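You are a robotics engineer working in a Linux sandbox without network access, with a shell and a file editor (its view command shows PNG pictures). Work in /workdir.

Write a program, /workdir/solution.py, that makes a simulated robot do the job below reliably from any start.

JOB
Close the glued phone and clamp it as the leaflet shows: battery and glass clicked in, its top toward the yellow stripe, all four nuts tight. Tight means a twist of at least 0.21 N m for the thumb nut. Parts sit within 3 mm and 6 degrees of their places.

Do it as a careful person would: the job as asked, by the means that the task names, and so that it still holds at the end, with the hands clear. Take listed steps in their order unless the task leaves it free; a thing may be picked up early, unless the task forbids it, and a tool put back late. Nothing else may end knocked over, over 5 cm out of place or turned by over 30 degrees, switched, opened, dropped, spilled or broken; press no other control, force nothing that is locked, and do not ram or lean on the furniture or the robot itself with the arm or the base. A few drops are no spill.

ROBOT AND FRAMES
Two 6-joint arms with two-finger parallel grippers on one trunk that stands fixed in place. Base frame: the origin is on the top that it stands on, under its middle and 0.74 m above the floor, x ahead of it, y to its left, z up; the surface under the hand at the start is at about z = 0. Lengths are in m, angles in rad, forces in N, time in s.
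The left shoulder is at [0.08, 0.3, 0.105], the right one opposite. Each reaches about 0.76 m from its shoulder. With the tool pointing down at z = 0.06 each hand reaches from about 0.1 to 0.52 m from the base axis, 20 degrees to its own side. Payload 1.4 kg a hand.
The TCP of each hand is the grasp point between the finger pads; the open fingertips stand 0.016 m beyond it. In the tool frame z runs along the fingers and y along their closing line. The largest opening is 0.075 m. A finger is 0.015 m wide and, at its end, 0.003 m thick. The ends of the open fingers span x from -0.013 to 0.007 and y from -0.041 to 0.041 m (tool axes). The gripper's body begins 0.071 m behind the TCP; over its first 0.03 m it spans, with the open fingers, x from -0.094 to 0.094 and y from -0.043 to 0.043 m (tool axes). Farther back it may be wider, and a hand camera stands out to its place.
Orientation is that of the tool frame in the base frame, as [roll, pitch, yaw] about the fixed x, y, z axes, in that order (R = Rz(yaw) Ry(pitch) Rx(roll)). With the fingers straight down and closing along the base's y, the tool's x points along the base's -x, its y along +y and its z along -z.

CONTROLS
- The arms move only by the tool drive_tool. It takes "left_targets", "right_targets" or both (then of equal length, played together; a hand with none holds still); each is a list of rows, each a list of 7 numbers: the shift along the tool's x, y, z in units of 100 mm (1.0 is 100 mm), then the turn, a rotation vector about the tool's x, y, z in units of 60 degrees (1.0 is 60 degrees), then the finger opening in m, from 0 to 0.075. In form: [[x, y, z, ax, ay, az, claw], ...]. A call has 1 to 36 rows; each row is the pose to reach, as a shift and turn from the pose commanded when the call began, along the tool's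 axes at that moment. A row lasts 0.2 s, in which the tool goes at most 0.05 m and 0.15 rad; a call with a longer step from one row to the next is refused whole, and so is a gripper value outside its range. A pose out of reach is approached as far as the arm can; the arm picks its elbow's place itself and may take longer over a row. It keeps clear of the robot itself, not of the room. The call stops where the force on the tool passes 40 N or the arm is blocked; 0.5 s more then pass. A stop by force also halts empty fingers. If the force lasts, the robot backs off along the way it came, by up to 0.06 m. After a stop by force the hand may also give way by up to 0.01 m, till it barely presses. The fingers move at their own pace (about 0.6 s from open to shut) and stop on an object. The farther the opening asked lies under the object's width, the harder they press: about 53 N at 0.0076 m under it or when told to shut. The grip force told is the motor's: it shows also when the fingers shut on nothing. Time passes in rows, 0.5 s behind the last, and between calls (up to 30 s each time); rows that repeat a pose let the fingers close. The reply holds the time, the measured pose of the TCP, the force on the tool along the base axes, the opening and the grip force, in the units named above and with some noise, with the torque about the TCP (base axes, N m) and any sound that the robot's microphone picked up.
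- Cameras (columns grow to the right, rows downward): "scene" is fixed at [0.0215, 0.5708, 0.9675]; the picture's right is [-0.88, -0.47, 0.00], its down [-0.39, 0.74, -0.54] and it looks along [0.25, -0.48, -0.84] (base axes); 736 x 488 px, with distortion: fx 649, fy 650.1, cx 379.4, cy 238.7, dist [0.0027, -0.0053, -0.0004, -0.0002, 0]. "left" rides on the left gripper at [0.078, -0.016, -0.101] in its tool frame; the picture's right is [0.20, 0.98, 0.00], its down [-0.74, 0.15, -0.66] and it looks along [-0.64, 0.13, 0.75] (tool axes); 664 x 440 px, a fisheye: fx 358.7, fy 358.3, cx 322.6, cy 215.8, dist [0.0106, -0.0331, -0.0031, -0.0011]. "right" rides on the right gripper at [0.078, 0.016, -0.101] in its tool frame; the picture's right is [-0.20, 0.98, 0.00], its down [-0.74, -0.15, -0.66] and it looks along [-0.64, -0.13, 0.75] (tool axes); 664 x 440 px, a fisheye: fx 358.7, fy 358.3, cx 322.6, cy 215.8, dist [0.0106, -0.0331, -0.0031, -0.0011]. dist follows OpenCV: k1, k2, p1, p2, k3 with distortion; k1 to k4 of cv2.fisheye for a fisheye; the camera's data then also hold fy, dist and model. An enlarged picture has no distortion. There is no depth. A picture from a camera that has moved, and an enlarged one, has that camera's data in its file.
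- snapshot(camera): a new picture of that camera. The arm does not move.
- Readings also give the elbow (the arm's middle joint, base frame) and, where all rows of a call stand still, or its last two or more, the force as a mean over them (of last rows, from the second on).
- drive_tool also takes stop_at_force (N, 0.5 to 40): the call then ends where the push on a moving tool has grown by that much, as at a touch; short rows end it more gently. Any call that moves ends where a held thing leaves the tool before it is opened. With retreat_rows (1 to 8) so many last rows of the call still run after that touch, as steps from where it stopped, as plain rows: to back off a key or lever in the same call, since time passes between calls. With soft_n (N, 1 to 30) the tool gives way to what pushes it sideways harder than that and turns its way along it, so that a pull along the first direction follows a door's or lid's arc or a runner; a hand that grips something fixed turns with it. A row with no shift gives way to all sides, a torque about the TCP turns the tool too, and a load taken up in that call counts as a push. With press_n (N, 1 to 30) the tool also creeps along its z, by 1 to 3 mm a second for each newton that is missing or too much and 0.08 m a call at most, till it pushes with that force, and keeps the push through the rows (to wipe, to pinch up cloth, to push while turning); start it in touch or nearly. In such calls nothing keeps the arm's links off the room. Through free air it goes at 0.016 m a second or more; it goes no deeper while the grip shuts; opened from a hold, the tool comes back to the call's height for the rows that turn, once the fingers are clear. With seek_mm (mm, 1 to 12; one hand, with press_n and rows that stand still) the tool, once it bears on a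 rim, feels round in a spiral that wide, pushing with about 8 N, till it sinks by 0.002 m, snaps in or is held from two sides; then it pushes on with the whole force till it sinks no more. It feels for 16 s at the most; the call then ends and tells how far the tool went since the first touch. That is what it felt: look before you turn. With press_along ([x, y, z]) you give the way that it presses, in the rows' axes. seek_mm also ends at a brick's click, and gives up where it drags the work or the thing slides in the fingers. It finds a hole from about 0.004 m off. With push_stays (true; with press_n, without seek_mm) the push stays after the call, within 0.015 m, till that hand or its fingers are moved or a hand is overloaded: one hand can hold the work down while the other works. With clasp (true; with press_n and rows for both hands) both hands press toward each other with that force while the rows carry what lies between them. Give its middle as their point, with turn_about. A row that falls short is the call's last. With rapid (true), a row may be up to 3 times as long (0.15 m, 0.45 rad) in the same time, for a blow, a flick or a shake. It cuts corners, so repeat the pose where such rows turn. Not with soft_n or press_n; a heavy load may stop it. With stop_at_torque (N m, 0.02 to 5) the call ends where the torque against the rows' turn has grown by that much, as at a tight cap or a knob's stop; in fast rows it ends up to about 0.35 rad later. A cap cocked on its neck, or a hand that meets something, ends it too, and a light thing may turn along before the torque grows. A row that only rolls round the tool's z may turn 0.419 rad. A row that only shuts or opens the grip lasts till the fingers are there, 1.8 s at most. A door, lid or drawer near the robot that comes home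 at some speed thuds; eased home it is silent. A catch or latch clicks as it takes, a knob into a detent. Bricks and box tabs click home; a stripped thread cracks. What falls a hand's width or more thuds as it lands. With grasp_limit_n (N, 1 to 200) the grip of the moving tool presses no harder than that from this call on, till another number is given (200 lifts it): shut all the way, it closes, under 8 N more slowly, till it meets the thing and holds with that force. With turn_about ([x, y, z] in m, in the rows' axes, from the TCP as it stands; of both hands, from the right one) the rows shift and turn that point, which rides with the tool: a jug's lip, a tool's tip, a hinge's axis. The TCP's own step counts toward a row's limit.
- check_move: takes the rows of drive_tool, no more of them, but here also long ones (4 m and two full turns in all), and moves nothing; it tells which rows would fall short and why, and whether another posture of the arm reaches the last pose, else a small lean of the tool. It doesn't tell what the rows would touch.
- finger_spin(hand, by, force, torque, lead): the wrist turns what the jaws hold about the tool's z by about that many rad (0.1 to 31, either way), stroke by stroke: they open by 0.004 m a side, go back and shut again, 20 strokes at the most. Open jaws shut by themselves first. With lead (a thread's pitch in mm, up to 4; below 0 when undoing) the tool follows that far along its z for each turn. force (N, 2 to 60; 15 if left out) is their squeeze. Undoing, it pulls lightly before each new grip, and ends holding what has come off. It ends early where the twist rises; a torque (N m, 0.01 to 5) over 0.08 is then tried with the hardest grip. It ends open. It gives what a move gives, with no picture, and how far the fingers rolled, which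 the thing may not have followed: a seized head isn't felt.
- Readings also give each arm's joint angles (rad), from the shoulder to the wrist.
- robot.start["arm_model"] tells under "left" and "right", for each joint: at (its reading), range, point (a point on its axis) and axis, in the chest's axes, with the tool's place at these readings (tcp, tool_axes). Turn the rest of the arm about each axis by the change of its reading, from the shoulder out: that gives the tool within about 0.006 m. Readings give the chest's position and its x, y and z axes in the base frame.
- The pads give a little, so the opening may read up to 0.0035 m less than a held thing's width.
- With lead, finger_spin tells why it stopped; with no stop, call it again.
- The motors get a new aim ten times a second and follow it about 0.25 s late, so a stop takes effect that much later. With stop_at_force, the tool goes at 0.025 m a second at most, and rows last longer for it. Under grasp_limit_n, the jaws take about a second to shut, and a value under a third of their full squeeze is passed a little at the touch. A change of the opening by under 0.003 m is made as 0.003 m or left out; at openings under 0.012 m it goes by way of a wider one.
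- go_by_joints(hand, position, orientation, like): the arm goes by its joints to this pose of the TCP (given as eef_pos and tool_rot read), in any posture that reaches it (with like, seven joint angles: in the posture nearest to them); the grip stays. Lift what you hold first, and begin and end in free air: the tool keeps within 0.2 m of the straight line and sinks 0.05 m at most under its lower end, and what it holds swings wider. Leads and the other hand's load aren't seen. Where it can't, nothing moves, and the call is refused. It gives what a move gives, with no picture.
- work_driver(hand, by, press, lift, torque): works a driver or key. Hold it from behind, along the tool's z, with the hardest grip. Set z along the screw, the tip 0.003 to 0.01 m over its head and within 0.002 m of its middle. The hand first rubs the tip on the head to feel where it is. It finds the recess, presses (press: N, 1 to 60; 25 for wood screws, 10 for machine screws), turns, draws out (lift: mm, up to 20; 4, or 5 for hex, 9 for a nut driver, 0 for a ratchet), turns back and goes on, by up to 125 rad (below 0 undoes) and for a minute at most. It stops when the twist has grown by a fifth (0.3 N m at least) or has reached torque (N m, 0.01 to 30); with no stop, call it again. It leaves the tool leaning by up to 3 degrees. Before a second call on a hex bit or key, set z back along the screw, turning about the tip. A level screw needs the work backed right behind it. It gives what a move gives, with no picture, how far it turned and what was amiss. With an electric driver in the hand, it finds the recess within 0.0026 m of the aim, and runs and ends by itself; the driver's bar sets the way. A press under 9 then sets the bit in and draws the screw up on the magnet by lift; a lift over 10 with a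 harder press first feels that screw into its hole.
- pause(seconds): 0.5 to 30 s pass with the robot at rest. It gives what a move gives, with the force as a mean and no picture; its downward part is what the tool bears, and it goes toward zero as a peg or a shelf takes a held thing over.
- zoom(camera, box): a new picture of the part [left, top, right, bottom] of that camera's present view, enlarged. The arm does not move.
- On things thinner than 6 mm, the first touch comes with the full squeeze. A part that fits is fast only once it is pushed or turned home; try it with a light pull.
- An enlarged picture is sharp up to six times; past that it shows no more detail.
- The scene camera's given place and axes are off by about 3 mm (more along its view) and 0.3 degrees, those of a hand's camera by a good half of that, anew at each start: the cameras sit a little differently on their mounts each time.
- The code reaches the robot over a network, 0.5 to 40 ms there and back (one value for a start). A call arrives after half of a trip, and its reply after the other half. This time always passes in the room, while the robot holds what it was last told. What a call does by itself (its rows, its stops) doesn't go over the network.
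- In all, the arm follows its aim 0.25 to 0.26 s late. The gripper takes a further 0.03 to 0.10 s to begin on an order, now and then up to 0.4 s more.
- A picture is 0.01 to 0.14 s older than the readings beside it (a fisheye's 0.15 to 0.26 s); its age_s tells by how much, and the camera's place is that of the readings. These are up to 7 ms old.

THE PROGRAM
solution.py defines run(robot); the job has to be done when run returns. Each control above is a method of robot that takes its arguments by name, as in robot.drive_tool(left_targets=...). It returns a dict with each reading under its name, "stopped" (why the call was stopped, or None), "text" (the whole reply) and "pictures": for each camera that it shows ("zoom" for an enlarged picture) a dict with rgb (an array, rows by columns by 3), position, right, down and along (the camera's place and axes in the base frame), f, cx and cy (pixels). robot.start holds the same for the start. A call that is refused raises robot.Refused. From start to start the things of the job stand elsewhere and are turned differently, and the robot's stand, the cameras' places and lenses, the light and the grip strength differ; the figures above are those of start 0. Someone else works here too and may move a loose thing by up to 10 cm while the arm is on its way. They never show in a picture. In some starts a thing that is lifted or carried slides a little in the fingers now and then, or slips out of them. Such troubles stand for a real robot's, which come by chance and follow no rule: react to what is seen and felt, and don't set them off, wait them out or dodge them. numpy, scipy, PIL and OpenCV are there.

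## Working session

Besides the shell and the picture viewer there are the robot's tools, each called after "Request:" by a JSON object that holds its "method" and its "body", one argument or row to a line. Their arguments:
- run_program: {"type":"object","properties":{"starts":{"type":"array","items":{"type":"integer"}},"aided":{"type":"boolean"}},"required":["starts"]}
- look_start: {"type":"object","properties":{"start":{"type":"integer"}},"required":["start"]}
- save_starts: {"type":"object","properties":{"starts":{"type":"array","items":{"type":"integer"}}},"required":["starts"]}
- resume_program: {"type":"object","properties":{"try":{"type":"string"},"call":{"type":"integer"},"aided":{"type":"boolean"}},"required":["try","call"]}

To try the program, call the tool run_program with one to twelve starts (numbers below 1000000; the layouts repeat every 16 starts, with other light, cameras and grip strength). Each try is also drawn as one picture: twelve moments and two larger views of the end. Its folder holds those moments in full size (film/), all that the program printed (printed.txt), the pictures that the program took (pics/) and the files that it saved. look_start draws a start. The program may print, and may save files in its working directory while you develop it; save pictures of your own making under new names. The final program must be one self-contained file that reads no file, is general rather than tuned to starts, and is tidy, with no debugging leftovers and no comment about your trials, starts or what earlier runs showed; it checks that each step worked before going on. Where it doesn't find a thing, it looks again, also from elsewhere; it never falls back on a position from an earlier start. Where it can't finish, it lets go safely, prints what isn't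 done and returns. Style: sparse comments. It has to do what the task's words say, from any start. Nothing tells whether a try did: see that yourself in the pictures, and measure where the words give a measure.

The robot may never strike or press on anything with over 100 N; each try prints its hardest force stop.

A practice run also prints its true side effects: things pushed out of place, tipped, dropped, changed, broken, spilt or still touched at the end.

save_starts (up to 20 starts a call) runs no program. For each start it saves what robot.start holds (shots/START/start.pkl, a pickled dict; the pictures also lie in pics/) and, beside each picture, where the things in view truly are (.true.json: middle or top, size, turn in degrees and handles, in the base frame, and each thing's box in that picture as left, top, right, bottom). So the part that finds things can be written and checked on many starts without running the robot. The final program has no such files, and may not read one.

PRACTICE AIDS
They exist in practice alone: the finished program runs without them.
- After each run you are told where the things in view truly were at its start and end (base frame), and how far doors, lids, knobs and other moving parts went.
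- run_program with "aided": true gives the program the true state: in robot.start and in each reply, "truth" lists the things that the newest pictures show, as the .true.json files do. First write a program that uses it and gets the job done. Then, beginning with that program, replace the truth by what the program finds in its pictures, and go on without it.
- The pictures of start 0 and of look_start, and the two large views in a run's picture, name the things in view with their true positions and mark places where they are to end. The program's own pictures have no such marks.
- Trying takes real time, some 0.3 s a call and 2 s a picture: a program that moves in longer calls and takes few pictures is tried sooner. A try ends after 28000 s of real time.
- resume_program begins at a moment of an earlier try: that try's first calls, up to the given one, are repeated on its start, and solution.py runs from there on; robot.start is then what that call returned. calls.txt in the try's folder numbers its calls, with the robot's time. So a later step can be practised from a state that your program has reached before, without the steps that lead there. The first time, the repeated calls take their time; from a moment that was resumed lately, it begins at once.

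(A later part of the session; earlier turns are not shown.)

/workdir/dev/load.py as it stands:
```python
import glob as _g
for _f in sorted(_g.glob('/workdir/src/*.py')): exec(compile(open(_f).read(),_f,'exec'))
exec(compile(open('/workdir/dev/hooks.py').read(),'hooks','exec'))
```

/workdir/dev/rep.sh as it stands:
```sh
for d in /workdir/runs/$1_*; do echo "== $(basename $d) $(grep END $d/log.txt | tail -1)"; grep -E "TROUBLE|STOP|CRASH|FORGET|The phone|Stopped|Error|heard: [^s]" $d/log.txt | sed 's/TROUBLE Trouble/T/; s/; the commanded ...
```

Request:
{"method": "run_program", "body": {
  "starts": [33,34,36,37,39,41,42,43,45,46,47,51],
  "aided": true
}}

```text
start 33: the program ran to its end; ended at 909 s after 839 calls; force stops 0; side effects: gc bar0 is still touched; picture: runs/021_start33/film.png
truly, at the start (base frame, m): clamp base middle [0.39, -0.139, 0.03], turned 9.0 degrees; end cradle middle [0.183, 0.253, 0.011], turned -154.0 degrees; end cradle middle [0.175, -0.378, 0.011], turned -64.0 degrees; stop sleeve middle [0.126, -0.134, 0.014], turned 135.0 degrees; stop sleeve middle [0.315, 0.357, 0.014], turned -106.0 degrees; stop sleeve middle [0.21, -0.219, 0.014], turned 19.0 degrees; stop sleeve middle [0.223, -0.49, 0.014], turned 20.0 degrees; clamp bar middle [0.429, 0.275, 0.005], turned -119.0 degrees; clamp bar middle [0.293, -0.438, 0.005], turned 22.0 degrees; glued phone middle [0.308, 0.063, 0.016], turned -79.0 degrees; pressure pad middle [0.495, -0.511, 0.013], turned -146.0 degrees; thumb nut middle [0.195, -0.139, 0.008], turned 101.0 degrees; thumb nut middle [0.181, 0.057, 0.008], turned -110.0 degrees; thumb nut middle [0.274, -0.292, 0.008], turned -163.0 degrees; thumb nut middle [0.146, -0.208, 0.008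], turned 109.0 degrees; slim battery pack middle [0.403, -0.354, 0.014], turned -90.0 degrees
truly, at the end (base frame, m): clamp base middle [0.39, -0.139, 0.03], turned 9.0 degrees; end cradle middle [0.441, -0.13, 0.027], turned 9.0 degrees; end cradle middle [0.34, -0.147, 0.027], turned -171.0 degrees; stop sleeve middle [0.358, -0.199, 0.03], turned -126.0 degrees; stop sleeve middle [0.339, -0.091, 0.03], turned 85.0 degrees; stop sleeve middle [0.441, -0.186, 0.03], turned 120.0 degrees; stop sleeve middle [0.423, -0.078, 0.03], turned -59.0 degrees; clamp bar middle [0.265, 0.3, 0.123], turned -90.0 degrees; clamp bar middle [0.348, -0.145, 0.049], turned -171.0 degrees; glued phone middle [0.391, -0.138, 0.028], turned 9.0 degrees; pressure pad middle [0.39, -0.14, 0.047], turned -171.0 degrees; thumb nut middle [0.195, -0.139, 0.008], turned 101.0 degrees; thumb nut middle [0.181, 0.057, 0.008], turned -110.0 degrees; thumb nut middle [0.274, -0.292, 0.008], turned -163.0 degrees; thumb nut middle [0.146, -0.208, 0.008], turned 109.0 degrees; front glass middle [0.391, -0.138, 0.032], turned 9.0 degrees

start 34: the program ran to its end; ended at 753 s after 685 calls; force stops 0; side effects: gc bar0 is still touched; picture: runs/021_start34/film.png
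truly, at the start (base frame, m): clamp base middle [0.438, -0.102, 0.03], turned 163.0 degrees; end cradle middle [0.234, 0.033, 0.011], turned -168.0 degrees; end cradle middle [0.154, -0.151, 0.011], turned -80.0 degrees; stop sleeve middle [0.374, 0.026, 0.014], turned 99.0 degrees; stop sleeve middle [0.61, 0.271, 0.014], turned -105.0 degrees; stop sleeve middle [0.127, -0.396, 0.014], turned -4.0 degrees; stop sleeve middle [0.162, -0.056, 0.014], turned 27.0 degrees; clamp bar middle [0.48, 0.381, 0.005], turned 37.0 degrees; clamp bar middle [0.32, -0.416, 0.005], turned -90.0 degrees; glued phone middle [0.39, 0.155, 0.016], turned -89.0 degrees; pressure pad middle [0.435, -0.486, 0.013], turned 34.0 degrees; thumb nut middle [0.279, -0.192, 0.008], turned -52.0 degrees; thumb nut middle [0.264, 0.212, 0.008], turned 122.0 degrees; thumb nut middle [0.172, -0.507, 0.008], turned 18.0 degrees; slim battery pack middle [0.378, -0.303, 0.014], turned -89.0 degrees; front glass middle [0.486, 0.157, 0.014], turned -89.0 degrees
truly, at the end (base frame, m): clamp base middle [0.438, -0.102, 0.03], turned 163.0 degrees; end cradle middle [0.389, -0.088, 0.027], turned 163.0 degrees; end cradle middle [0.486, -0.117, 0.027], turned -17.0 degrees; stop sleeve middle [0.462, -0.167, 0.03], turned 113.0 degrees; stop sleeve middle [0.493, -0.062, 0.03], turned -125.0 degrees; stop sleeve middle [0.414, -0.038, 0.03], turned -80.0 degrees; stop sleeve middle [0.381, -0.143, 0.03], turned -51.0 degrees; clamp bar middle [0.138, 0.17, 0.055], turned 89.0 degrees; clamp bar middle [0.397, -0.091, 0.049], turned -18.0 degrees; glued phone middle [0.438, -0.102, 0.028], turned 163.0 degrees; pressure pad middle [0.438, -0.104, 0.047], turned -17.0 degrees; thumb nut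 middle [0.279, -0.192, 0.008], turned -52.0 degrees; thumb nut middle [0.264, 0.212, 0.008], turned 122.0 degrees; thumb nut middle [0.174, -0.309, 0.008], turned -55.0 degrees; thumb nut middle [0.172, -0.507, 0.008], turned 18.0 degrees; front glass middle [0.438, -0.102, 0.032], turned 163.0 degrees

start 36: the program ran to its end; ended at 1549 s after 1213 calls; force stops 0; side effects: none; picture: runs/021_start36/film.png
truly, at the start (base frame, m): clamp base middle [0.406, -0.15, 0.03], turned -94.0 degrees; end cradle middle [0.203, -0.044, 0.011], turned 24.0 degrees; end cradle middle [0.232, -0.455, 0.011], turned 168.0 degrees; stop sleeve middle [0.219, -0.227, 0.014], turned 126.0 degrees; stop sleeve middle [0.24, 0.038, 0.014], turned -170.0 degrees; stop sleeve middle [0.227, -0.352, 0.014], turned -114.0 degrees; stop sleeve middle [0.551, -0.519, 0.014], turned 136.0 degrees; clamp bar middle [0.364, 0.292, 0.005], turned 54.0 degrees; clamp bar middle [0.094, -0.487, 0.005], turned -152.0 degrees; glued phone middle [0.412, 0.065, 0.016], turned -92.0 degrees; pressure pad middle [0.345, -0.495, 0.016], turned -69.0 degrees; thumb nut middle [0.264, -0.174, 0.008], turned 160.0 degrees; thumb nut middle [0.316, 0.008, 0.008], turned 1.0 degrees; thumb nut middle [0.429, -0.632, 0.008], turned -148.0 degrees; thumb nut middle [0.292, -0.252, 0.008], turned -99.0 degrees; slim battery pack middle [0.368, -0.373, 0.014], turned -88.0 degrees
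truly, at the end (base frame, m): clamp base middle [0.406, -0.15, 0.03], turned -95.0 degrees; end cradle middle [0.402, -0.201, 0.027], turned -94.0 degrees; end cradle middle [0.41, -0.099, 0.027], turned 85.0 degrees; stop sleeve middle [0.347, -0.187, 0.03], turned -13.0 degrees; stop sleeve middle [0.457, -0.196, 0.03], turned 100.0 degrees; stop sleeve middle [0.355, -0.103, 0.03], turned -13.0 degrees; stop sleeve middle [0.464, -0.113, 0.03], turned 114.0 degrees; clamp bar middle [0.409, -0.108, 0.049], turned 86.0 degrees; clamp bar middle [0.403, -0.192, 0.049], turned -94.0 degrees; glued phone middle [0.406, -0.15, 0.028], turned -94.0 degrees; pressure pad middle [0.407, -0.149, 0.047], turned 85.0 degrees; thumb nut middle [0.458, -0.196, 0.061], turned 116.0 degrees; thumb nut middle [0.348, -0.188, 0.061], turned -62.0 degrees; thumb nut middle [0.464, -0.112, 0.061], turned -142.0 degrees; thumb nut middle [0.355, -0.104, 0.061], turned 61.0 degrees; front glass middle [0.406, -0.15, 0.032], turned -95.0 degrees

start 37: the program ran to its end; ended at 209 s after 168 calls; force stops 0; side effects: none; picture: runs/021_start37/film.png
truly, at the start (base frame, m): clamp base middle [0.326, -0.245, 0.03], turned -94.0 degrees; end cradle middle [0.123, 0.056, 0.011], turned -177.0 degrees; end cradle middle [0.165, -0.532, 0.011], turned 106.0 degrees; stop sleeve middle [0.301, 0.152, 0.014], turned -137.0 degrees; stop sleeve middle [0.223, 0.103, 0.014], turned -65.0 degrees; stop sleeve middle [0.21, -0.201, 0.014], turned 106.0 degrees; stop sleeve middle [0.261, -0.641, 0.014], turned -180.0 degrees; clamp bar middle [0.104, -0.128, 0.005], turned -141.0 degrees; clamp bar middle [0.513, -0.624, 0.005], turned 73.0 degrees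; glued phone middle [0.302, 0.0, 0.016], turned -92.0 degrees; pressure pad middle [0.423, -0.546, 0.023], turned -76.0 degrees; thumb nut middle [0.454, -0.217, 0.008], turned -175.0 degrees; thumb nut middle [0.311, 0.229, 0.008], turned 79.0 degrees; thumb nut middle [0.2, -0.324, 0.008], turned 42.0 degrees; thumb nut middle [0.35, -0.717, 0.008], turned -9.0 degrees; slim battery pack middle [0.342, -0.481, 0.014], turned -82.0 degrees
truly, at the end (base frame, m): clamp base middle [0.326, -0.245, 0.03], turned -94.0 degrees; end cradle middle [0.121, 0.059, 0.011], turned 119.0 degrees; end cradle middle [0.33, -0.194, 0.027], turned 86.0 degrees; stop sleeve middle [0.301, 0.152, 0.014], turned -137.0 degrees; stop sleeve middle [0.223, 0.103, 0.014], turned -65.0 degrees; stop sleeve middle [0.21, -0.201, 0.014], turned 106.0 degrees; stop sleeve middle [0.261, -0.641, 0.014], turned -180.0 degrees; clamp bar middle [0.104, -0.128, 0.005], turned -141.0 degrees; clamp bar middle [0.513, -0.624, 0.005], turned 73.0 degrees; glued phone middle [0.302, 0.0, 0.016], turned -92.0 degrees; pressure pad middle [0.423, -0.546, 0.023], turned -76.0 degrees; thumb nut middle [0.454, -0.217, 0.008], turned -175.0 degrees; thumb nut middle [0.311, 0.229, 0.008], turned 79.0 degrees; thumb nut middle [0.2, -0.324, 0.008], turned 42.0 degrees; thumb nut middle [0.35, -0.717, 0.008], turned -9.0 degrees; slim battery pack middle [0.342, -0.481, 0.014], turned -82.0 degrees

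start 39: the program ran to its end; ended at 569 s after 503 calls; force stops 0; side effects: none; picture: runs/021_start39/film.png
truly, at the start (base frame, m): clamp base middle [0.429, -0.043, 0.03], turned 19.0 degrees; end cradle middle [0.194, -0.111, 0.011], turned 108.0 degrees; end cradle middle [0.25, -0.269, 0.011], turned -14.0 degrees; stop sleeve middle [0.258, -0.006, 0.014], turned -180.0 degrees; stop sleeve middle [0.149, 0.233, 0.014], turned 139.0 degrees; stop sleeve middle [0.178, -0.426, 0.014], turned 50.0 degrees; stop sleeve middle [0.182, -0.198, 0.014], turned 171.0 degrees; clamp bar middle [0.385, 0.402, 0.005], turned -168.0 degrees; clamp bar middle [0.432, -0.55, 0.005], turned -119.0 degrees; glued phone middle [0.413, 0.165, 0.016], turned -90.0 degrees; pressure pad middle [0.46, -0.241, 0.023], turned -75.0 degrees; thumb nut middle [0.559, 0.319, 0.008], turned -142.0 degrees; thumb nut middle [0.274, 0.234, 0.008], turned -67.0 degrees; thumb nut middle [0.162, -0.289, 0.008], turned 127.0 degrees; thumb nut middle [0.28, -0.387, 0.008], turned -97.0 degrees; slim battery pack middle [0.38, -0.305, 0.014], turned -91.0 degrees
truly, at the end (base frame, m): clamp base middle [0.429, -0.043, 0.03], turned 19.0 degrees; end cradle middle [0.381, -0.06, 0.027], turned -161.0 degrees; end cradle middle [0.477, -0.026, 0.027], turned 19.0 degrees; stop sleeve middle [0.451, 0.024, 0.03], turned 163.0 degrees; stop sleeve middle [0.149, 0.233, 0.014], turned 139.0 degrees; stop sleeve middle [0.371, -0.005, 0.03], turned -156.0 degrees; stop sleeve middle [0.407, -0.109, 0.03], turned 97.0 degrees; clamp bar middle [0.385, 0.402, 0.005], turned -168.0 degrees; clamp bar middle [0.432, -0.55, 0.005], turned -119.0 degrees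; glued phone middle [0.429, -0.042, 0.028], turned 19.0 degrees; pressure pad middle [0.428, -0.043, 0.047], turned -161.0 degrees; thumb nut middle [0.559, 0.319, 0.008], turned -142.0 degrees; thumb nut middle [0.274, 0.234, 0.008], turned -67.0 degrees; thumb nut middle [0.162, -0.289, 0.008], turned 127.0 degrees; thumb nut middle [0.28, -0.387, 0.008], turned -97.0 degrees; front glass middle [0.429, -0.042, 0.032], turned 19.0 degrees

start 41: the program ran to its end; ended at 560 s after 493 calls; force stops 0; side effects: none; picture: runs/021_start41/film.png
truly, at the start (base frame, m): clamp base middle [0.418, -0.183, 0.03], turned 5.0 degrees; end cradle middle [0.151, 0.064, 0.011], turned -72.0 degrees; end cradle middle [0.228, -0.306, 0.011], turned -72.0 degrees; stop sleeve middle [0.281, 0.096, 0.014], turned 56.0 degrees; stop sleeve middle [0.224, 0.241, 0.014], turned -157.0 degrees; stop sleeve middle [0.172, -0.056, 0.014], turned 25.0 degrees; stop sleeve middle [0.25, -0.229, 0.014], turned -143.0 degrees; clamp bar middle [0.443, 0.239, 0.005], turned -130.0 degrees; clamp bar middle [0.379, -0.634, 0.005], turned -91.0 degrees; glued phone middle [0.379, 0.003, 0.016], turned -76.0 degrees; pressure pad middle [0.251, -0.431, 0.013], turned -34.0 degrees; thumb nut middle [0.242, -0.133, 0.008], turned 94.0 degrees; thumb nut middle [0.1, 0.13, 0.008], turned -18.0 degrees; thumb nut middle [0.096, -0.453, 0.008], turned 165.0 degrees; thumb nut middle [0.167, -0.529, 0.008], turned 105.0 degrees; slim battery pack middle [0.385, -0.43, 0.014], turned -98.0 degrees
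truly, at the end (base frame, m): clamp base middle [0.418, -0.183, 0.03], turned 5.0 degrees; end cradle middle [0.367, -0.187, 0.027], turned -175.0 degrees; end cradle middle [0.469, -0.178, 0.027], turned 5.0 degrees; stop sleeve middle [0.381, -0.242, 0.03], turned 1.0 degrees; stop sleeve middle [0.224, 0.241, 0.014], turned -157.0 degrees; stop sleeve middle [0.372, -0.133, 0.03], turned 15.0 degrees; stop sleeve middle [0.465, -0.234, 0.03], turned 117.0 degrees; clamp bar middle [0.443, 0.239, 0.005], turned -130.0 degrees; clamp bar middle [0.379, -0.634, 0.005], turned -91.0 degrees; glued phone middle [0.419, -0.183, 0.028], turned 5.0 degrees; pressure pad middle [0.419, -0.183, 0.047], turned 5.0 degrees; thumb nut middle [0.242, -0.133, 0.008], turned 94.0 degrees; thumb nut middle [0.1, 0.13, 0.008], turned -18.0 degrees; thumb nut middle [0.096, -0.453, 0.008], turned 165.0 degrees; thumb nut middle [0.167, -0.529, 0.008], turned 105.0 degrees; front glass middle [0.419, -0.183, 0.032], turned 5.0 degrees

start 42: the program ran to its end; ended at 1594 s after 1231 calls; force stops 0; side effects: none; picture: runs/021_start42/film.png
truly, at the start (base frame, m): clamp base middle [0.358, 0.023, 0.03], turned -86.0 degrees; end cradle middle [0.25, 0.166, 0.011], turned 98.0 degrees; end cradle middle [0.515, 0.003, 0.011], turned 117.0 degrees; stop sleeve middle [0.13, 0.24, 0.014], turned 1.0 degrees; stop sleeve middle [0.464, 0.098, 0.014], turned 176.0 degrees; stop sleeve middle [0.242, 0.081, 0.014], turned -3.0 degrees; stop sleeve middle [0.221, -0.236, 0.014], turned -89.0 degrees; clamp bar middle [0.427, 0.502, 0.005], turned 80.0 degrees; clamp bar middle [0.354, -0.447, 0.005], turned 39.0 degrees; glued phone middle [0.392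, 0.267, 0.016], turned -87.0 degrees; pressure pad middle [0.291, -0.395, 0.02], turned -91.0 degrees; thumb nut middle [0.196, 0.317, 0.008], turned -133.0 degrees; thumb nut middle [0.262, 0.29, 0.008], turned -102.0 degrees; thumb nut middle [0.233, 0.023, 0.008], turned -12.0 degrees; thumb nut middle [0.167, -0.03, 0.008], turned -160.0 degrees; slim battery pack middle [0.393, -0.191, 0.014], turned -98.0 degrees
truly, at the end (base frame, m): clamp base middle [0.357, 0.023, 0.03], turned -86.0 degrees; end cradle middle [0.353, 0.074, 0.027], turned 94.0 degrees; end cradle middle [0.361, -0.028, 0.027], turned -86.0 degrees; stop sleeve middle [0.299, 0.061, 0.03], turned 117.0 degrees; stop sleeve middle [0.41, 0.069, 0.03], turned 45.0 degrees; clamp bar middle [0.355, 0.066, 0.049], turned 94.0 degrees; clamp bar middle [0.36, -0.018, 0.049], turned 94.0 degrees; pressure pad middle [0.357, 0.024, 0.047], turned 94.0 degrees; thumb nut middle [0.415, -0.015, 0.061], turned 106.0 degrees; thumb nut middle [0.409, 0.069, 0.061], turned -177.0 degrees; thumb nut middle [0.306, -0.022, 0.061], turned -141.0 degrees; thumb nut middle [0.3, 0.061, 0.061], turned -144.0 degrees; glass board middle [0.44, 0.27, 0.006], turned -87.0 degrees; pad board middle [0.447, -0.198, 0.006], turned -98.0 degrees

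start 43: the program ran to its end; ended at 597 s after 547 calls; force stops 0; side effects: none; picture: runs/021_start43/film.png
truly, at the start (base frame, m): clamp base middle [0.388, -0.176, 0.03], turned -56.0 degrees; end cradle middle [0.171, -0.098, 0.011], turned 112.0 degrees; end cradle middle [0.185, -0.541, 0.011], turned -90.0 degrees; stop sleeve middle [0.237, -0.034, 0.014], turned 164.0 degrees; stop sleeve middle [0.383, 0.262, 0.014], turned -64.0 degrees; stop sleeve middle [0.284, -0.498, 0.014], turned -101.0 degrees; stop sleeve middle [0.268, -0.343, 0.014], turned -89.0 degrees; clamp bar middle [0.281, 0.246, 0.005], turned 180.0 degrees; clamp bar middle [0.132, -0.413, 0.005], turned 167.0 degrees; glued phone middle [0.398, 0.043, 0.016], turned -88.0 degrees; pressure pad middle [0.49, -0.519, 0.02], turned -90.0 degrees; thumb nut middle [0.543, 0.192, 0.008], turned -56.0 degrees; thumb nut middle [0.211, 0.118, 0.008], turned -85.0 degrees; thumb nut middle [0.203, -0.36, 0.008], turned 136.0 degrees; slim battery pack middle [0.377, -0.432, 0.014], turned -84.0 degrees; front glass middle [0.494, 0.046, 0.014], turned -88.0 degrees
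truly, at the end (base frame, m): clamp base middle [0.388, -0.176, 0.03], turned -56.0 degrees; end cradle middle [0.359, -0.134, 0.027], turned 124.0 degrees; end cradle middle [0.417, -0.218, 0.027], turned -55.0 degrees; stop sleeve middle [0.409, -0.111, 0.03], turned 93.0 degrees; stop sleeve middle [0.457, -0.18, 0.03], turned -46.0 degrees; stop sleeve middle [0.366, -0.242, 0.03], turned -126.0 degrees; stop sleeve middle [0.318, -0.173, 0.03], turned -112.0 degrees; clamp bar middle [0.281, 0.246, 0.005], turned 180.0 degrees; clamp bar middle [0.132, -0.413, 0.005], turned 167.0 degrees; glued phone middle [0.388, -0.176, 0.028], turned -55.0 degrees; pressure pad middle [0.389, -0.177, 0.047], turned 124.0 degrees; thumb nut middle [0.543, 0.192, 0.008], turned -56.0 degrees; thumb nut middle [0.211, 0.118, 0.008], turned -85.0 degrees; thumb nut middle [0.188, -0.19, 0.008], turned -63.0 degrees; thumb nut middle [0.203, -0.36, 0.008], turned 136.0 degrees; front glass middle [0.388, -0.176, 0.032], turned -56.0 degrees

start 45: the program ran to its end; ended at 226 s after 215 calls; force stops 0; side effects: none; picture: runs/021_start45/film.png
truly, at the start (base frame, m): clamp base middle [0.328, 0.017, 0.03], turned 19.0 degrees; end cradle middle [0.165, 0.409, 0.011], turned 81.0 degrees; end cradle middle [0.149, -0.315, 0.011], turned 170.0 degrees; stop sleeve middle [0.168, -0.086, 0.014], turned -51.0 degrees; stop sleeve middle [0.491, 0.015, 0.014], turned -7.0 degrees; stop sleeve middle [0.474, -0.043, 0.014], turned 40.0 degrees; stop sleeve middle [0.116, -0.113, 0.014], turned 161.0 degrees; clamp bar middle [0.434, 0.376, 0.005], turned -97.0 degrees; clamp bar middle [0.371, -0.441, 0.005], turned 85.0 degrees; glued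 phone middle [0.388, 0.25, 0.016], turned -99.0 degrees; pressure pad middle [0.474, -0.405, 0.013], turned -20.0 degrees; thumb nut middle [0.223, 0.276, 0.008], turned 0.0 degrees; thumb nut middle [0.312, 0.471, 0.008], turned 54.0 degrees; thumb nut middle [0.31, -0.341, 0.008], turned -149.0 degrees; thumb nut middle [0.233, -0.163, 0.008], turned -155.0 degrees; slim battery pack middle [0.377, -0.197, 0.014], turned -87.0 degrees
truly, at the end (base frame, m): clamp base middle [0.328, 0.017, 0.03], turned 19.0 degrees; end cradle middle [0.377, 0.034, 0.027], turned 19.0 degrees; end cradle middle [0.199, -0.38, 0.011], turned -60.0 degrees; stop sleeve middle [0.168, -0.086, 0.014], turned -51.0 degrees; stop sleeve middle [0.491, 0.015, 0.014], turned -7.0 degrees; stop sleeve middle [0.474, -0.043, 0.014], turned 40.0 degrees; stop sleeve middle [0.116, -0.113, 0.014], turned 161.0 degrees; clamp bar middle [0.434, 0.376, 0.005], turned -97.0 degrees; clamp bar middle [0.371, -0.441, 0.005], turned 85.0 degrees; glued phone middle [0.388, 0.25, 0.016], turned -99.0 degrees; pressure pad middle [0.474, -0.405, 0.013], turned -20.0 degrees; thumb nut middle [0.223, 0.276, 0.008], turned 0.0 degrees; thumb nut middle [0.312, 0.471, 0.008], turned 54.0 degrees; thumb nut middle [0.31, -0.341, 0.008], turned -149.0 degrees; thumb nut middle [0.233, -0.163, 0.008], turned -155.0 degrees; slim battery pack middle [0.377, -0.197, 0.014], turned -87.0 degrees

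start 46: the program ran to its end; ended at 1522 s after 1193 calls; force stops 0; side effects: none; picture: runs/021_start46/film.png
truly, at the start (base frame, m): clamp base middle [0.372, 0.115, 0.03], turned 85.0 degrees; end cradle middle [0.236, 0.134, 0.011], turned -64.0 degrees; end cradle middle [0.3, -0.052, 0.011], turned -94.0 degrees; stop sleeve middle [0.479, 0.569, 0.014], turned -5.0 degrees; stop sleeve middle [0.398, 0.535, 0.014], turned 109.0 degrees; stop sleeve middle [0.191, -0.116, 0.014], turned -32.0 degrees; stop sleeve middle [0.245, 0.059, 0.014], turned 156.0 degrees; clamp bar middle [0.239, 0.299, 0.005], turned 0.0 degrees; clamp bar middle [0.485, -0.276, 0.005], turned -116.0 degrees; glued phone middle [0.37, 0.366, 0.016], turned -77.0 degrees; pressure pad middle [0.32, -0.196, 0.016], turned 162.0 degrees; thumb nut middle [0.497, 0.089, 0.008], turned -94.0 degrees; thumb nut middle [0.185, 0.451, 0.008], turned -62.0 degrees; thumb nut middle [0.122, -0.026, 0.008], turned -52.0 degrees; thumb nut middle [0.22, -0.318, 0.008], turned -36.0 degrees; slim battery pack middle [0.406, -0.105, 0.014], turned -90.0 degrees
truly, at the end (base frame, m): clamp base middle [0.372, 0.115, 0.03], turned 85.0 degrees; end cradle middle [0.375, 0.166, 0.027], turned 85.0 degrees; end cradle middle [0.367, 0.064, 0.027], turned -95.0 degrees; stop sleeve middle [0.424, 0.069, 0.03], turned 163.0 degrees; stop sleeve middle [0.43, 0.152, 0.03], turned -164.0 degrees; stop sleeve middle [0.32, 0.161, 0.03], turned -36.0 degrees; stop sleeve middle [0.314, 0.077, 0.03], turned 47.0 degrees; clamp bar middle [0.375, 0.156, 0.049], turned -95.0 degrees; clamp bar middle [0.368, 0.074, 0.049], turned -95.0 degrees; glued phone middle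 [0.371, 0.116, 0.028], turned 85.0 degrees; pressure pad middle [0.37, 0.113, 0.046], turned -95.0 degrees; thumb nut middle [0.32, 0.161, 0.061], turned -123.0 degrees; thumb nut middle [0.43, 0.152, 0.061], turned -36.0 degrees; thumb nut middle [0.423, 0.069, 0.061], turned 175.0 degrees; thumb nut middle [0.314, 0.077, 0.061], turned 23.0 degrees; front glass middle [0.371, 0.116, 0.032], turned 85.0 degrees

start 47: the program ran to its end; ended at 1272 s after 986 calls; force stops 0; side effects: none; picture: runs/021_start47/film.png
truly, at the start (base frame, m): clamp base middle [0.403, -0.057, 0.03], turned 126.0 degrees; end cradle middle [0.157, -0.073, 0.011], turned 156.0 degrees; end cradle middle [0.236, -0.338, 0.011], turned 110.0 degrees; stop sleeve middle [0.232, 0.143, 0.014], turned 34.0 degrees; stop sleeve middle [0.271, 0.275, 0.014], turned 48.0 degrees; stop sleeve middle [0.244, -0.021, 0.014], turned -174.0 degrees; stop sleeve middle [0.221, -0.155, 0.014], turned -110.0 degrees; clamp bar middle [0.487, 0.33, 0.005], turned 104.0 degrees; clamp bar middle [0.258, -0.52, 0.005], turned 55.0 degrees; glued phone middle [0.413, 0.165, 0.016], turned -90.0 degrees; pressure pad middle [0.438, -0.458, 0.013], turned -20.0 degrees; thumb nut middle [0.22, 0.305, 0.008], turned -147.0 degrees; thumb nut middle [0.323, -0.403, 0.008], turned 144.0 degrees; thumb nut middle [0.265, -0.223, 0.008], turned 104.0 degrees; slim battery pack middle [0.359, -0.276, 0.014], turned -90.0 degrees; front glass middle [0.509, 0.165, 0.014], turned -90.0 degrees
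truly, at the end (base frame, m): clamp base middle [0.403, -0.057, 0.03], turned 126.0 degrees; end cradle middle [0.373, -0.016, 0.027], turned 126.0 degrees; end cradle middle [0.433, -0.099, 0.027], turned -54.0 degrees; stop sleeve middle [0.422, 0.009, 0.03], turned -36.0 degrees; stop sleeve middle [0.472, -0.06, 0.03], turned -44.0 degrees; stop sleeve middle [0.383, -0.124, 0.03], turned -137.0 degrees; stop sleeve middle [0.333, -0.056, 0.03], turned -75.0 degrees; clamp bar middle [0.379, -0.022, 0.049], turned -54.0 degrees; clamp bar middle [0.427, -0.092, 0.049], turned 126.0 degrees; pressure pad middle [0.403, -0.059, 0.047], turned -54.0 degrees; thumb nut middle [0.151, 0.272, 0.008], turned -46.0 degrees; thumb nut middle [0.423, 0.009, 0.061], turned 84.0 degrees; thumb nut middle [0.334, -0.056, 0.061], turned -132.0 degrees; thumb nut middle [0.383, -0.124, 0.061], turned 86.0 degrees; front glass middle [0.403, -0.058, 0.032], turned 126.0 degrees; pad board middle [0.414, -0.276, 0.006], turned -90.0 degrees

start 51: the program ran to its end; ended at 865 s after 800 calls; force stops 0; side effects: none; picture: runs/021_start51/film.png
truly, at the start (base frame, m): clamp base middle [0.409, 0.011, 0.03], turned 7.0 degrees; end cradle middle [0.203, 0.437, 0.011], turned -5.0 degrees; end cradle middle [0.253, 0.177, 0.011], turned 122.0 degrees; stop sleeve middle [0.365, 0.43, 0.014], turned 147.0 degrees; stop sleeve middle [0.456, 0.427, 0.014], turned -115.0 degrees; stop sleeve middle [0.292, -0.407, 0.014], turned 81.0 degrees; stop sleeve middle [0.226, -0.308, 0.014], turned 48.0 degrees; clamp bar middle [0.297, 0.558, 0.005], turned 155.0 degrees; clamp bar middle [0.167, -0.179, 0.005], turned -41.0 degrees; glued phone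 middle [0.384, 0.262, 0.016], turned -92.0 degrees; pressure pad middle [0.429, -0.412, 0.013], turned -113.0 degrees; thumb nut middle [0.264, -0.081, 0.008], turned -87.0 degrees; thumb nut middle [0.433, 0.127, 0.008], turned 129.0 degrees; thumb nut middle [0.201, 0.099, 0.008], turned 176.0 degrees; thumb nut middle [0.279, -0.331, 0.008], turned 35.0 degrees; slim battery pack middle [0.4, -0.234, 0.014], turned -81.0 degrees
truly, at the end (base frame, m): clamp base middle [0.409, 0.011, 0.03], turned 7.0 degrees; end cradle middle [0.46, 0.016, 0.027], turned 7.0 degrees; end cradle middle [0.359, 0.004, 0.027], turned -173.0 degrees; stop sleeve middle [0.361, 0.06, 0.03], turned 155.0 degrees; stop sleeve middle [0.446, 0.071, 0.03], turned -32.0 degrees; stop sleeve middle [0.373, -0.049, 0.03], turned 6.0 degrees; stop sleeve middle [0.226, -0.308, 0.014], turned 48.0 degrees; clamp bar middle [0.297, 0.558, 0.005], turned 155.0 degrees; clamp bar middle [0.167, -0.179, 0.005], turned -41.0 degrees; glued phone middle [0.41, 0.01, 0.028], turned 7.0 degrees; pressure pad middle [0.409, 0.009, 0.047], turned -174.0 degrees; thumb nut middle [0.264, -0.081, 0.008], turned -87.0 degrees; thumb nut middle [0.433, 0.127, 0.008], turned 129.0 degrees; thumb nut middle [0.201, 0.099, 0.008], turned 176.0 degrees; thumb nut middle [0.279, -0.331, 0.008], turned 35.0 degrees; glass board middle [0.432, 0.261, 0.006], turned -92.0 degrees
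```

```bash
cd /workdir; bash dev/rep.sh 021 12
```

```text
== 021_start33 [839] END t 908.5 real 1661 cpu 81
[807] T the part won't go in in insert g
[809] T no clear way in route carry
[811] T no clear way in route carry
[835] TROUBLE Stuck no clear way in persist assemble
[835] Stopped: no clear way. Not done: bar, nut, nut, nut, nut
== 021_start34 [685] END t 753.1 real 1316 cpu 79
[158] FORGET phone@[390. 160.  12.]/-88/0
[158] T the phone isn't where it was in sight take
[651] FORGET base@[443. -97.   0.]/164/0
[651] T the base isn't where it was in see_base sight_load
[656] T no clear way in route carry
[658] T drive_tool refused: row 6 steps farther than a row can; nothing moved in call call
[658] T no clear way in route carry
[660] T drive_tool refused: row 6 steps farther than a row can; nothing moved in call call
[682] TROUBLE Stuck no clear way in persist assemble
[682] Stopped: no clear way. Not done: bar, nut, nut, nut, nut
== 021_start36 [1213] END t 1549.2 real 2787 cpu 135
[957] FORGET nut@[ 441. -627.   -1.]/4/0
[957] T the nut isn't where it was in sight take
[1210] The phone is closed and clamped.
== 021_start37 [168] END t 209.3 real 435 cpu 36
[132] T no clear way in route carry
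[146] T no clear way in route carry
[165] TROUBLE Stuck no clear way in persist assemble
[165] Stopped: no clear way. Not done: cradle, phone, battery, glass, pad, sleeve, sleeve, sleeve, sleeve, bar, bar, nut, nut, nut
== 021_start39 [503] END t 569.4 real 1132 cpu 72
[342] FORGET pad@[ 460. -237.    5.]/123/9
[343] FORGET pad@[ 460. -237.    5.]/123/9
[343] T the pad isn't where it was in sight take
[486] T no clear way in route carry
[487] T no clear way in route carry
[500] TROUBLE Stuck no clear way in persist assemble
[500] Stopped: no clear way. Not done: sleeve, bar, bar, nut, nut, nut, nut
== 021_start41 [493] END t 560.5 real 1086 cpu 73
[80] FORGET cradle@[ 229. -307.    1.]/-73/0
[80] FORGET cradle@[ 229. -307.    1.]/-73/0
[80] T the cradle isn't where it was in sight take
[473] T no clear way in route carry
[477] T no clear way in route carry
[490] TROUBLE Stuck no clear way in persist assemble
[490] Stopped: no clear way. Not done: sleeve, bar, bar, nut, nut, nut, nut
== 021_start42 [1231] END t 1594.3 real 2762 cpu 128
[1228] The phone is closed and clamped.
== 021_start43 [547] END t 596.6 real 1147 cpu 74
[527] T no clear way in route carry
[531] T no clear way in route carry
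[544] TROUBLE Stuck no clear way in persist assemble
[544] Stopped: no clear way. Not done: bar, bar, nut, nut, nut, nut
== 021_start45 [215] END t 225.5 real 444 cpu 31
[155] T drive_tool refused: row 1 steps farther than a row can; nothing moved in call call
[158] T drive_tool refused: row 1 steps farther than a row can; nothing moved in call call
[210] TROUBLE Stuck drive_tool refused: row 1 steps farther than a row can; nothing moved in persist assemble
[210] Stopped: drive_tool refused: row 1 steps farther than a row can; nothing moved. Not done: cradle, phone, battery, glass, pad
== 021_start46 [1193] END t 1522.2 real 2756 cpu 117
[1190] The phone is closed and clamped.
== 021_start47 [986] END t 1272.0 real 2320 cpu 113
[969] T no clear way in route carry
[970] T no clear way in route carry
[983] TROUBLE Stuck no clear way in persist assemble
[983] Stopped: no clear way. Not done: nut
== 021_start51 [800] END t 865.0 real 1389 cpu 73
[88] FORGET cradle@[189. 440.   0.]/-4/0
[88] FORGET cradle@[189. 440.   0.]/-4/0
[88] T the cradle isn't where it was in sight take
[557] T missed the grip in take g
[585] T missed the grip in take g
[764] T drive_tool refused: row 6 steps farther than a row can; nothing moved in call call
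[770] T drive_tool refused: row 5 steps farther than a row can; nothing moved in call call
[776] T drive_tool refused: row 5 steps farther than a row can; nothing moved in call call
[794] T drive_tool refused: row 1 steps farther than a row can; nothing moved in call call
[796] T drive_tool refused: row 1 steps farther than a row can; nothing moved in call call
[797] TROUBLE Stuck drive_tool refused: row 1 steps farther than a row can; nothing moved in persist assemble
[797] Stopped: drive_tool refused: row 1 steps farther than a row can; nothing moved. Not done: sleeve, bar, bar, nut, nut, nut, n
```

```bash
cd /workdir; ls; wc -l src/*.py dev/*.py; cat solution.py
```

```text
dev
pics
runs
shots
solution.py
src
src_v1
start0
   162 src/a_geom.py
   319 src/b_vision.py
   214 src/c_parts.py
   294 src/d_arm.py
   153 src/e_plan.py
    56 src/f_find.py
   163 src/g_bench.py
   228 src/gg_survey.py
   274 src/h_job.py
   258 src/i_fasten.py
    56 dev/devlib.py
     1 dev/dry.py
     2 dev/ed.py
    25 dev/exp.py
    39 dev/fake.py
   159 dev/hooks.py
    17 dev/layouts.py
     3 dev/load.py
    15 dev/plot.py
    90 dev/pshapes.py
    19 dev/r_glass.py
    27 dev/r_phone.py
    34 dev/refine.py
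     5 dev/sheet.py
     4 dev/sheet2.py
    15 dev/t1.py
    24 dev/t10.py
    14 dev/t11.py
    48 dev/t12.py
    10 dev/t13.py
     3 dev/t14.py
    26 dev/t15.py
    46 dev/t16.py
     6 dev/t17.py
    12 dev/t18.py
    14 dev/t19.py
    14 dev/t2.py
    18 dev/t20.py
    21 dev/t21.py
    16 dev/t22.py
    21 dev/t23.py
    29 dev/t24.py
    20 dev/t25.py
    35 dev/t26.py
    23 dev/t3.py
     9 dev/t4.py
    44 dev/t5.py
     5 dev/t6.py
    24 dev/t7.py
    30 dev/t8.py
    17 dev/t9.py
    24 dev/vis.py
  3185 total
exec(open('/workdir/dev/load.py').read())
_run=run
def run(robot):
    globals()['run']=_run; devrun(robot)
```

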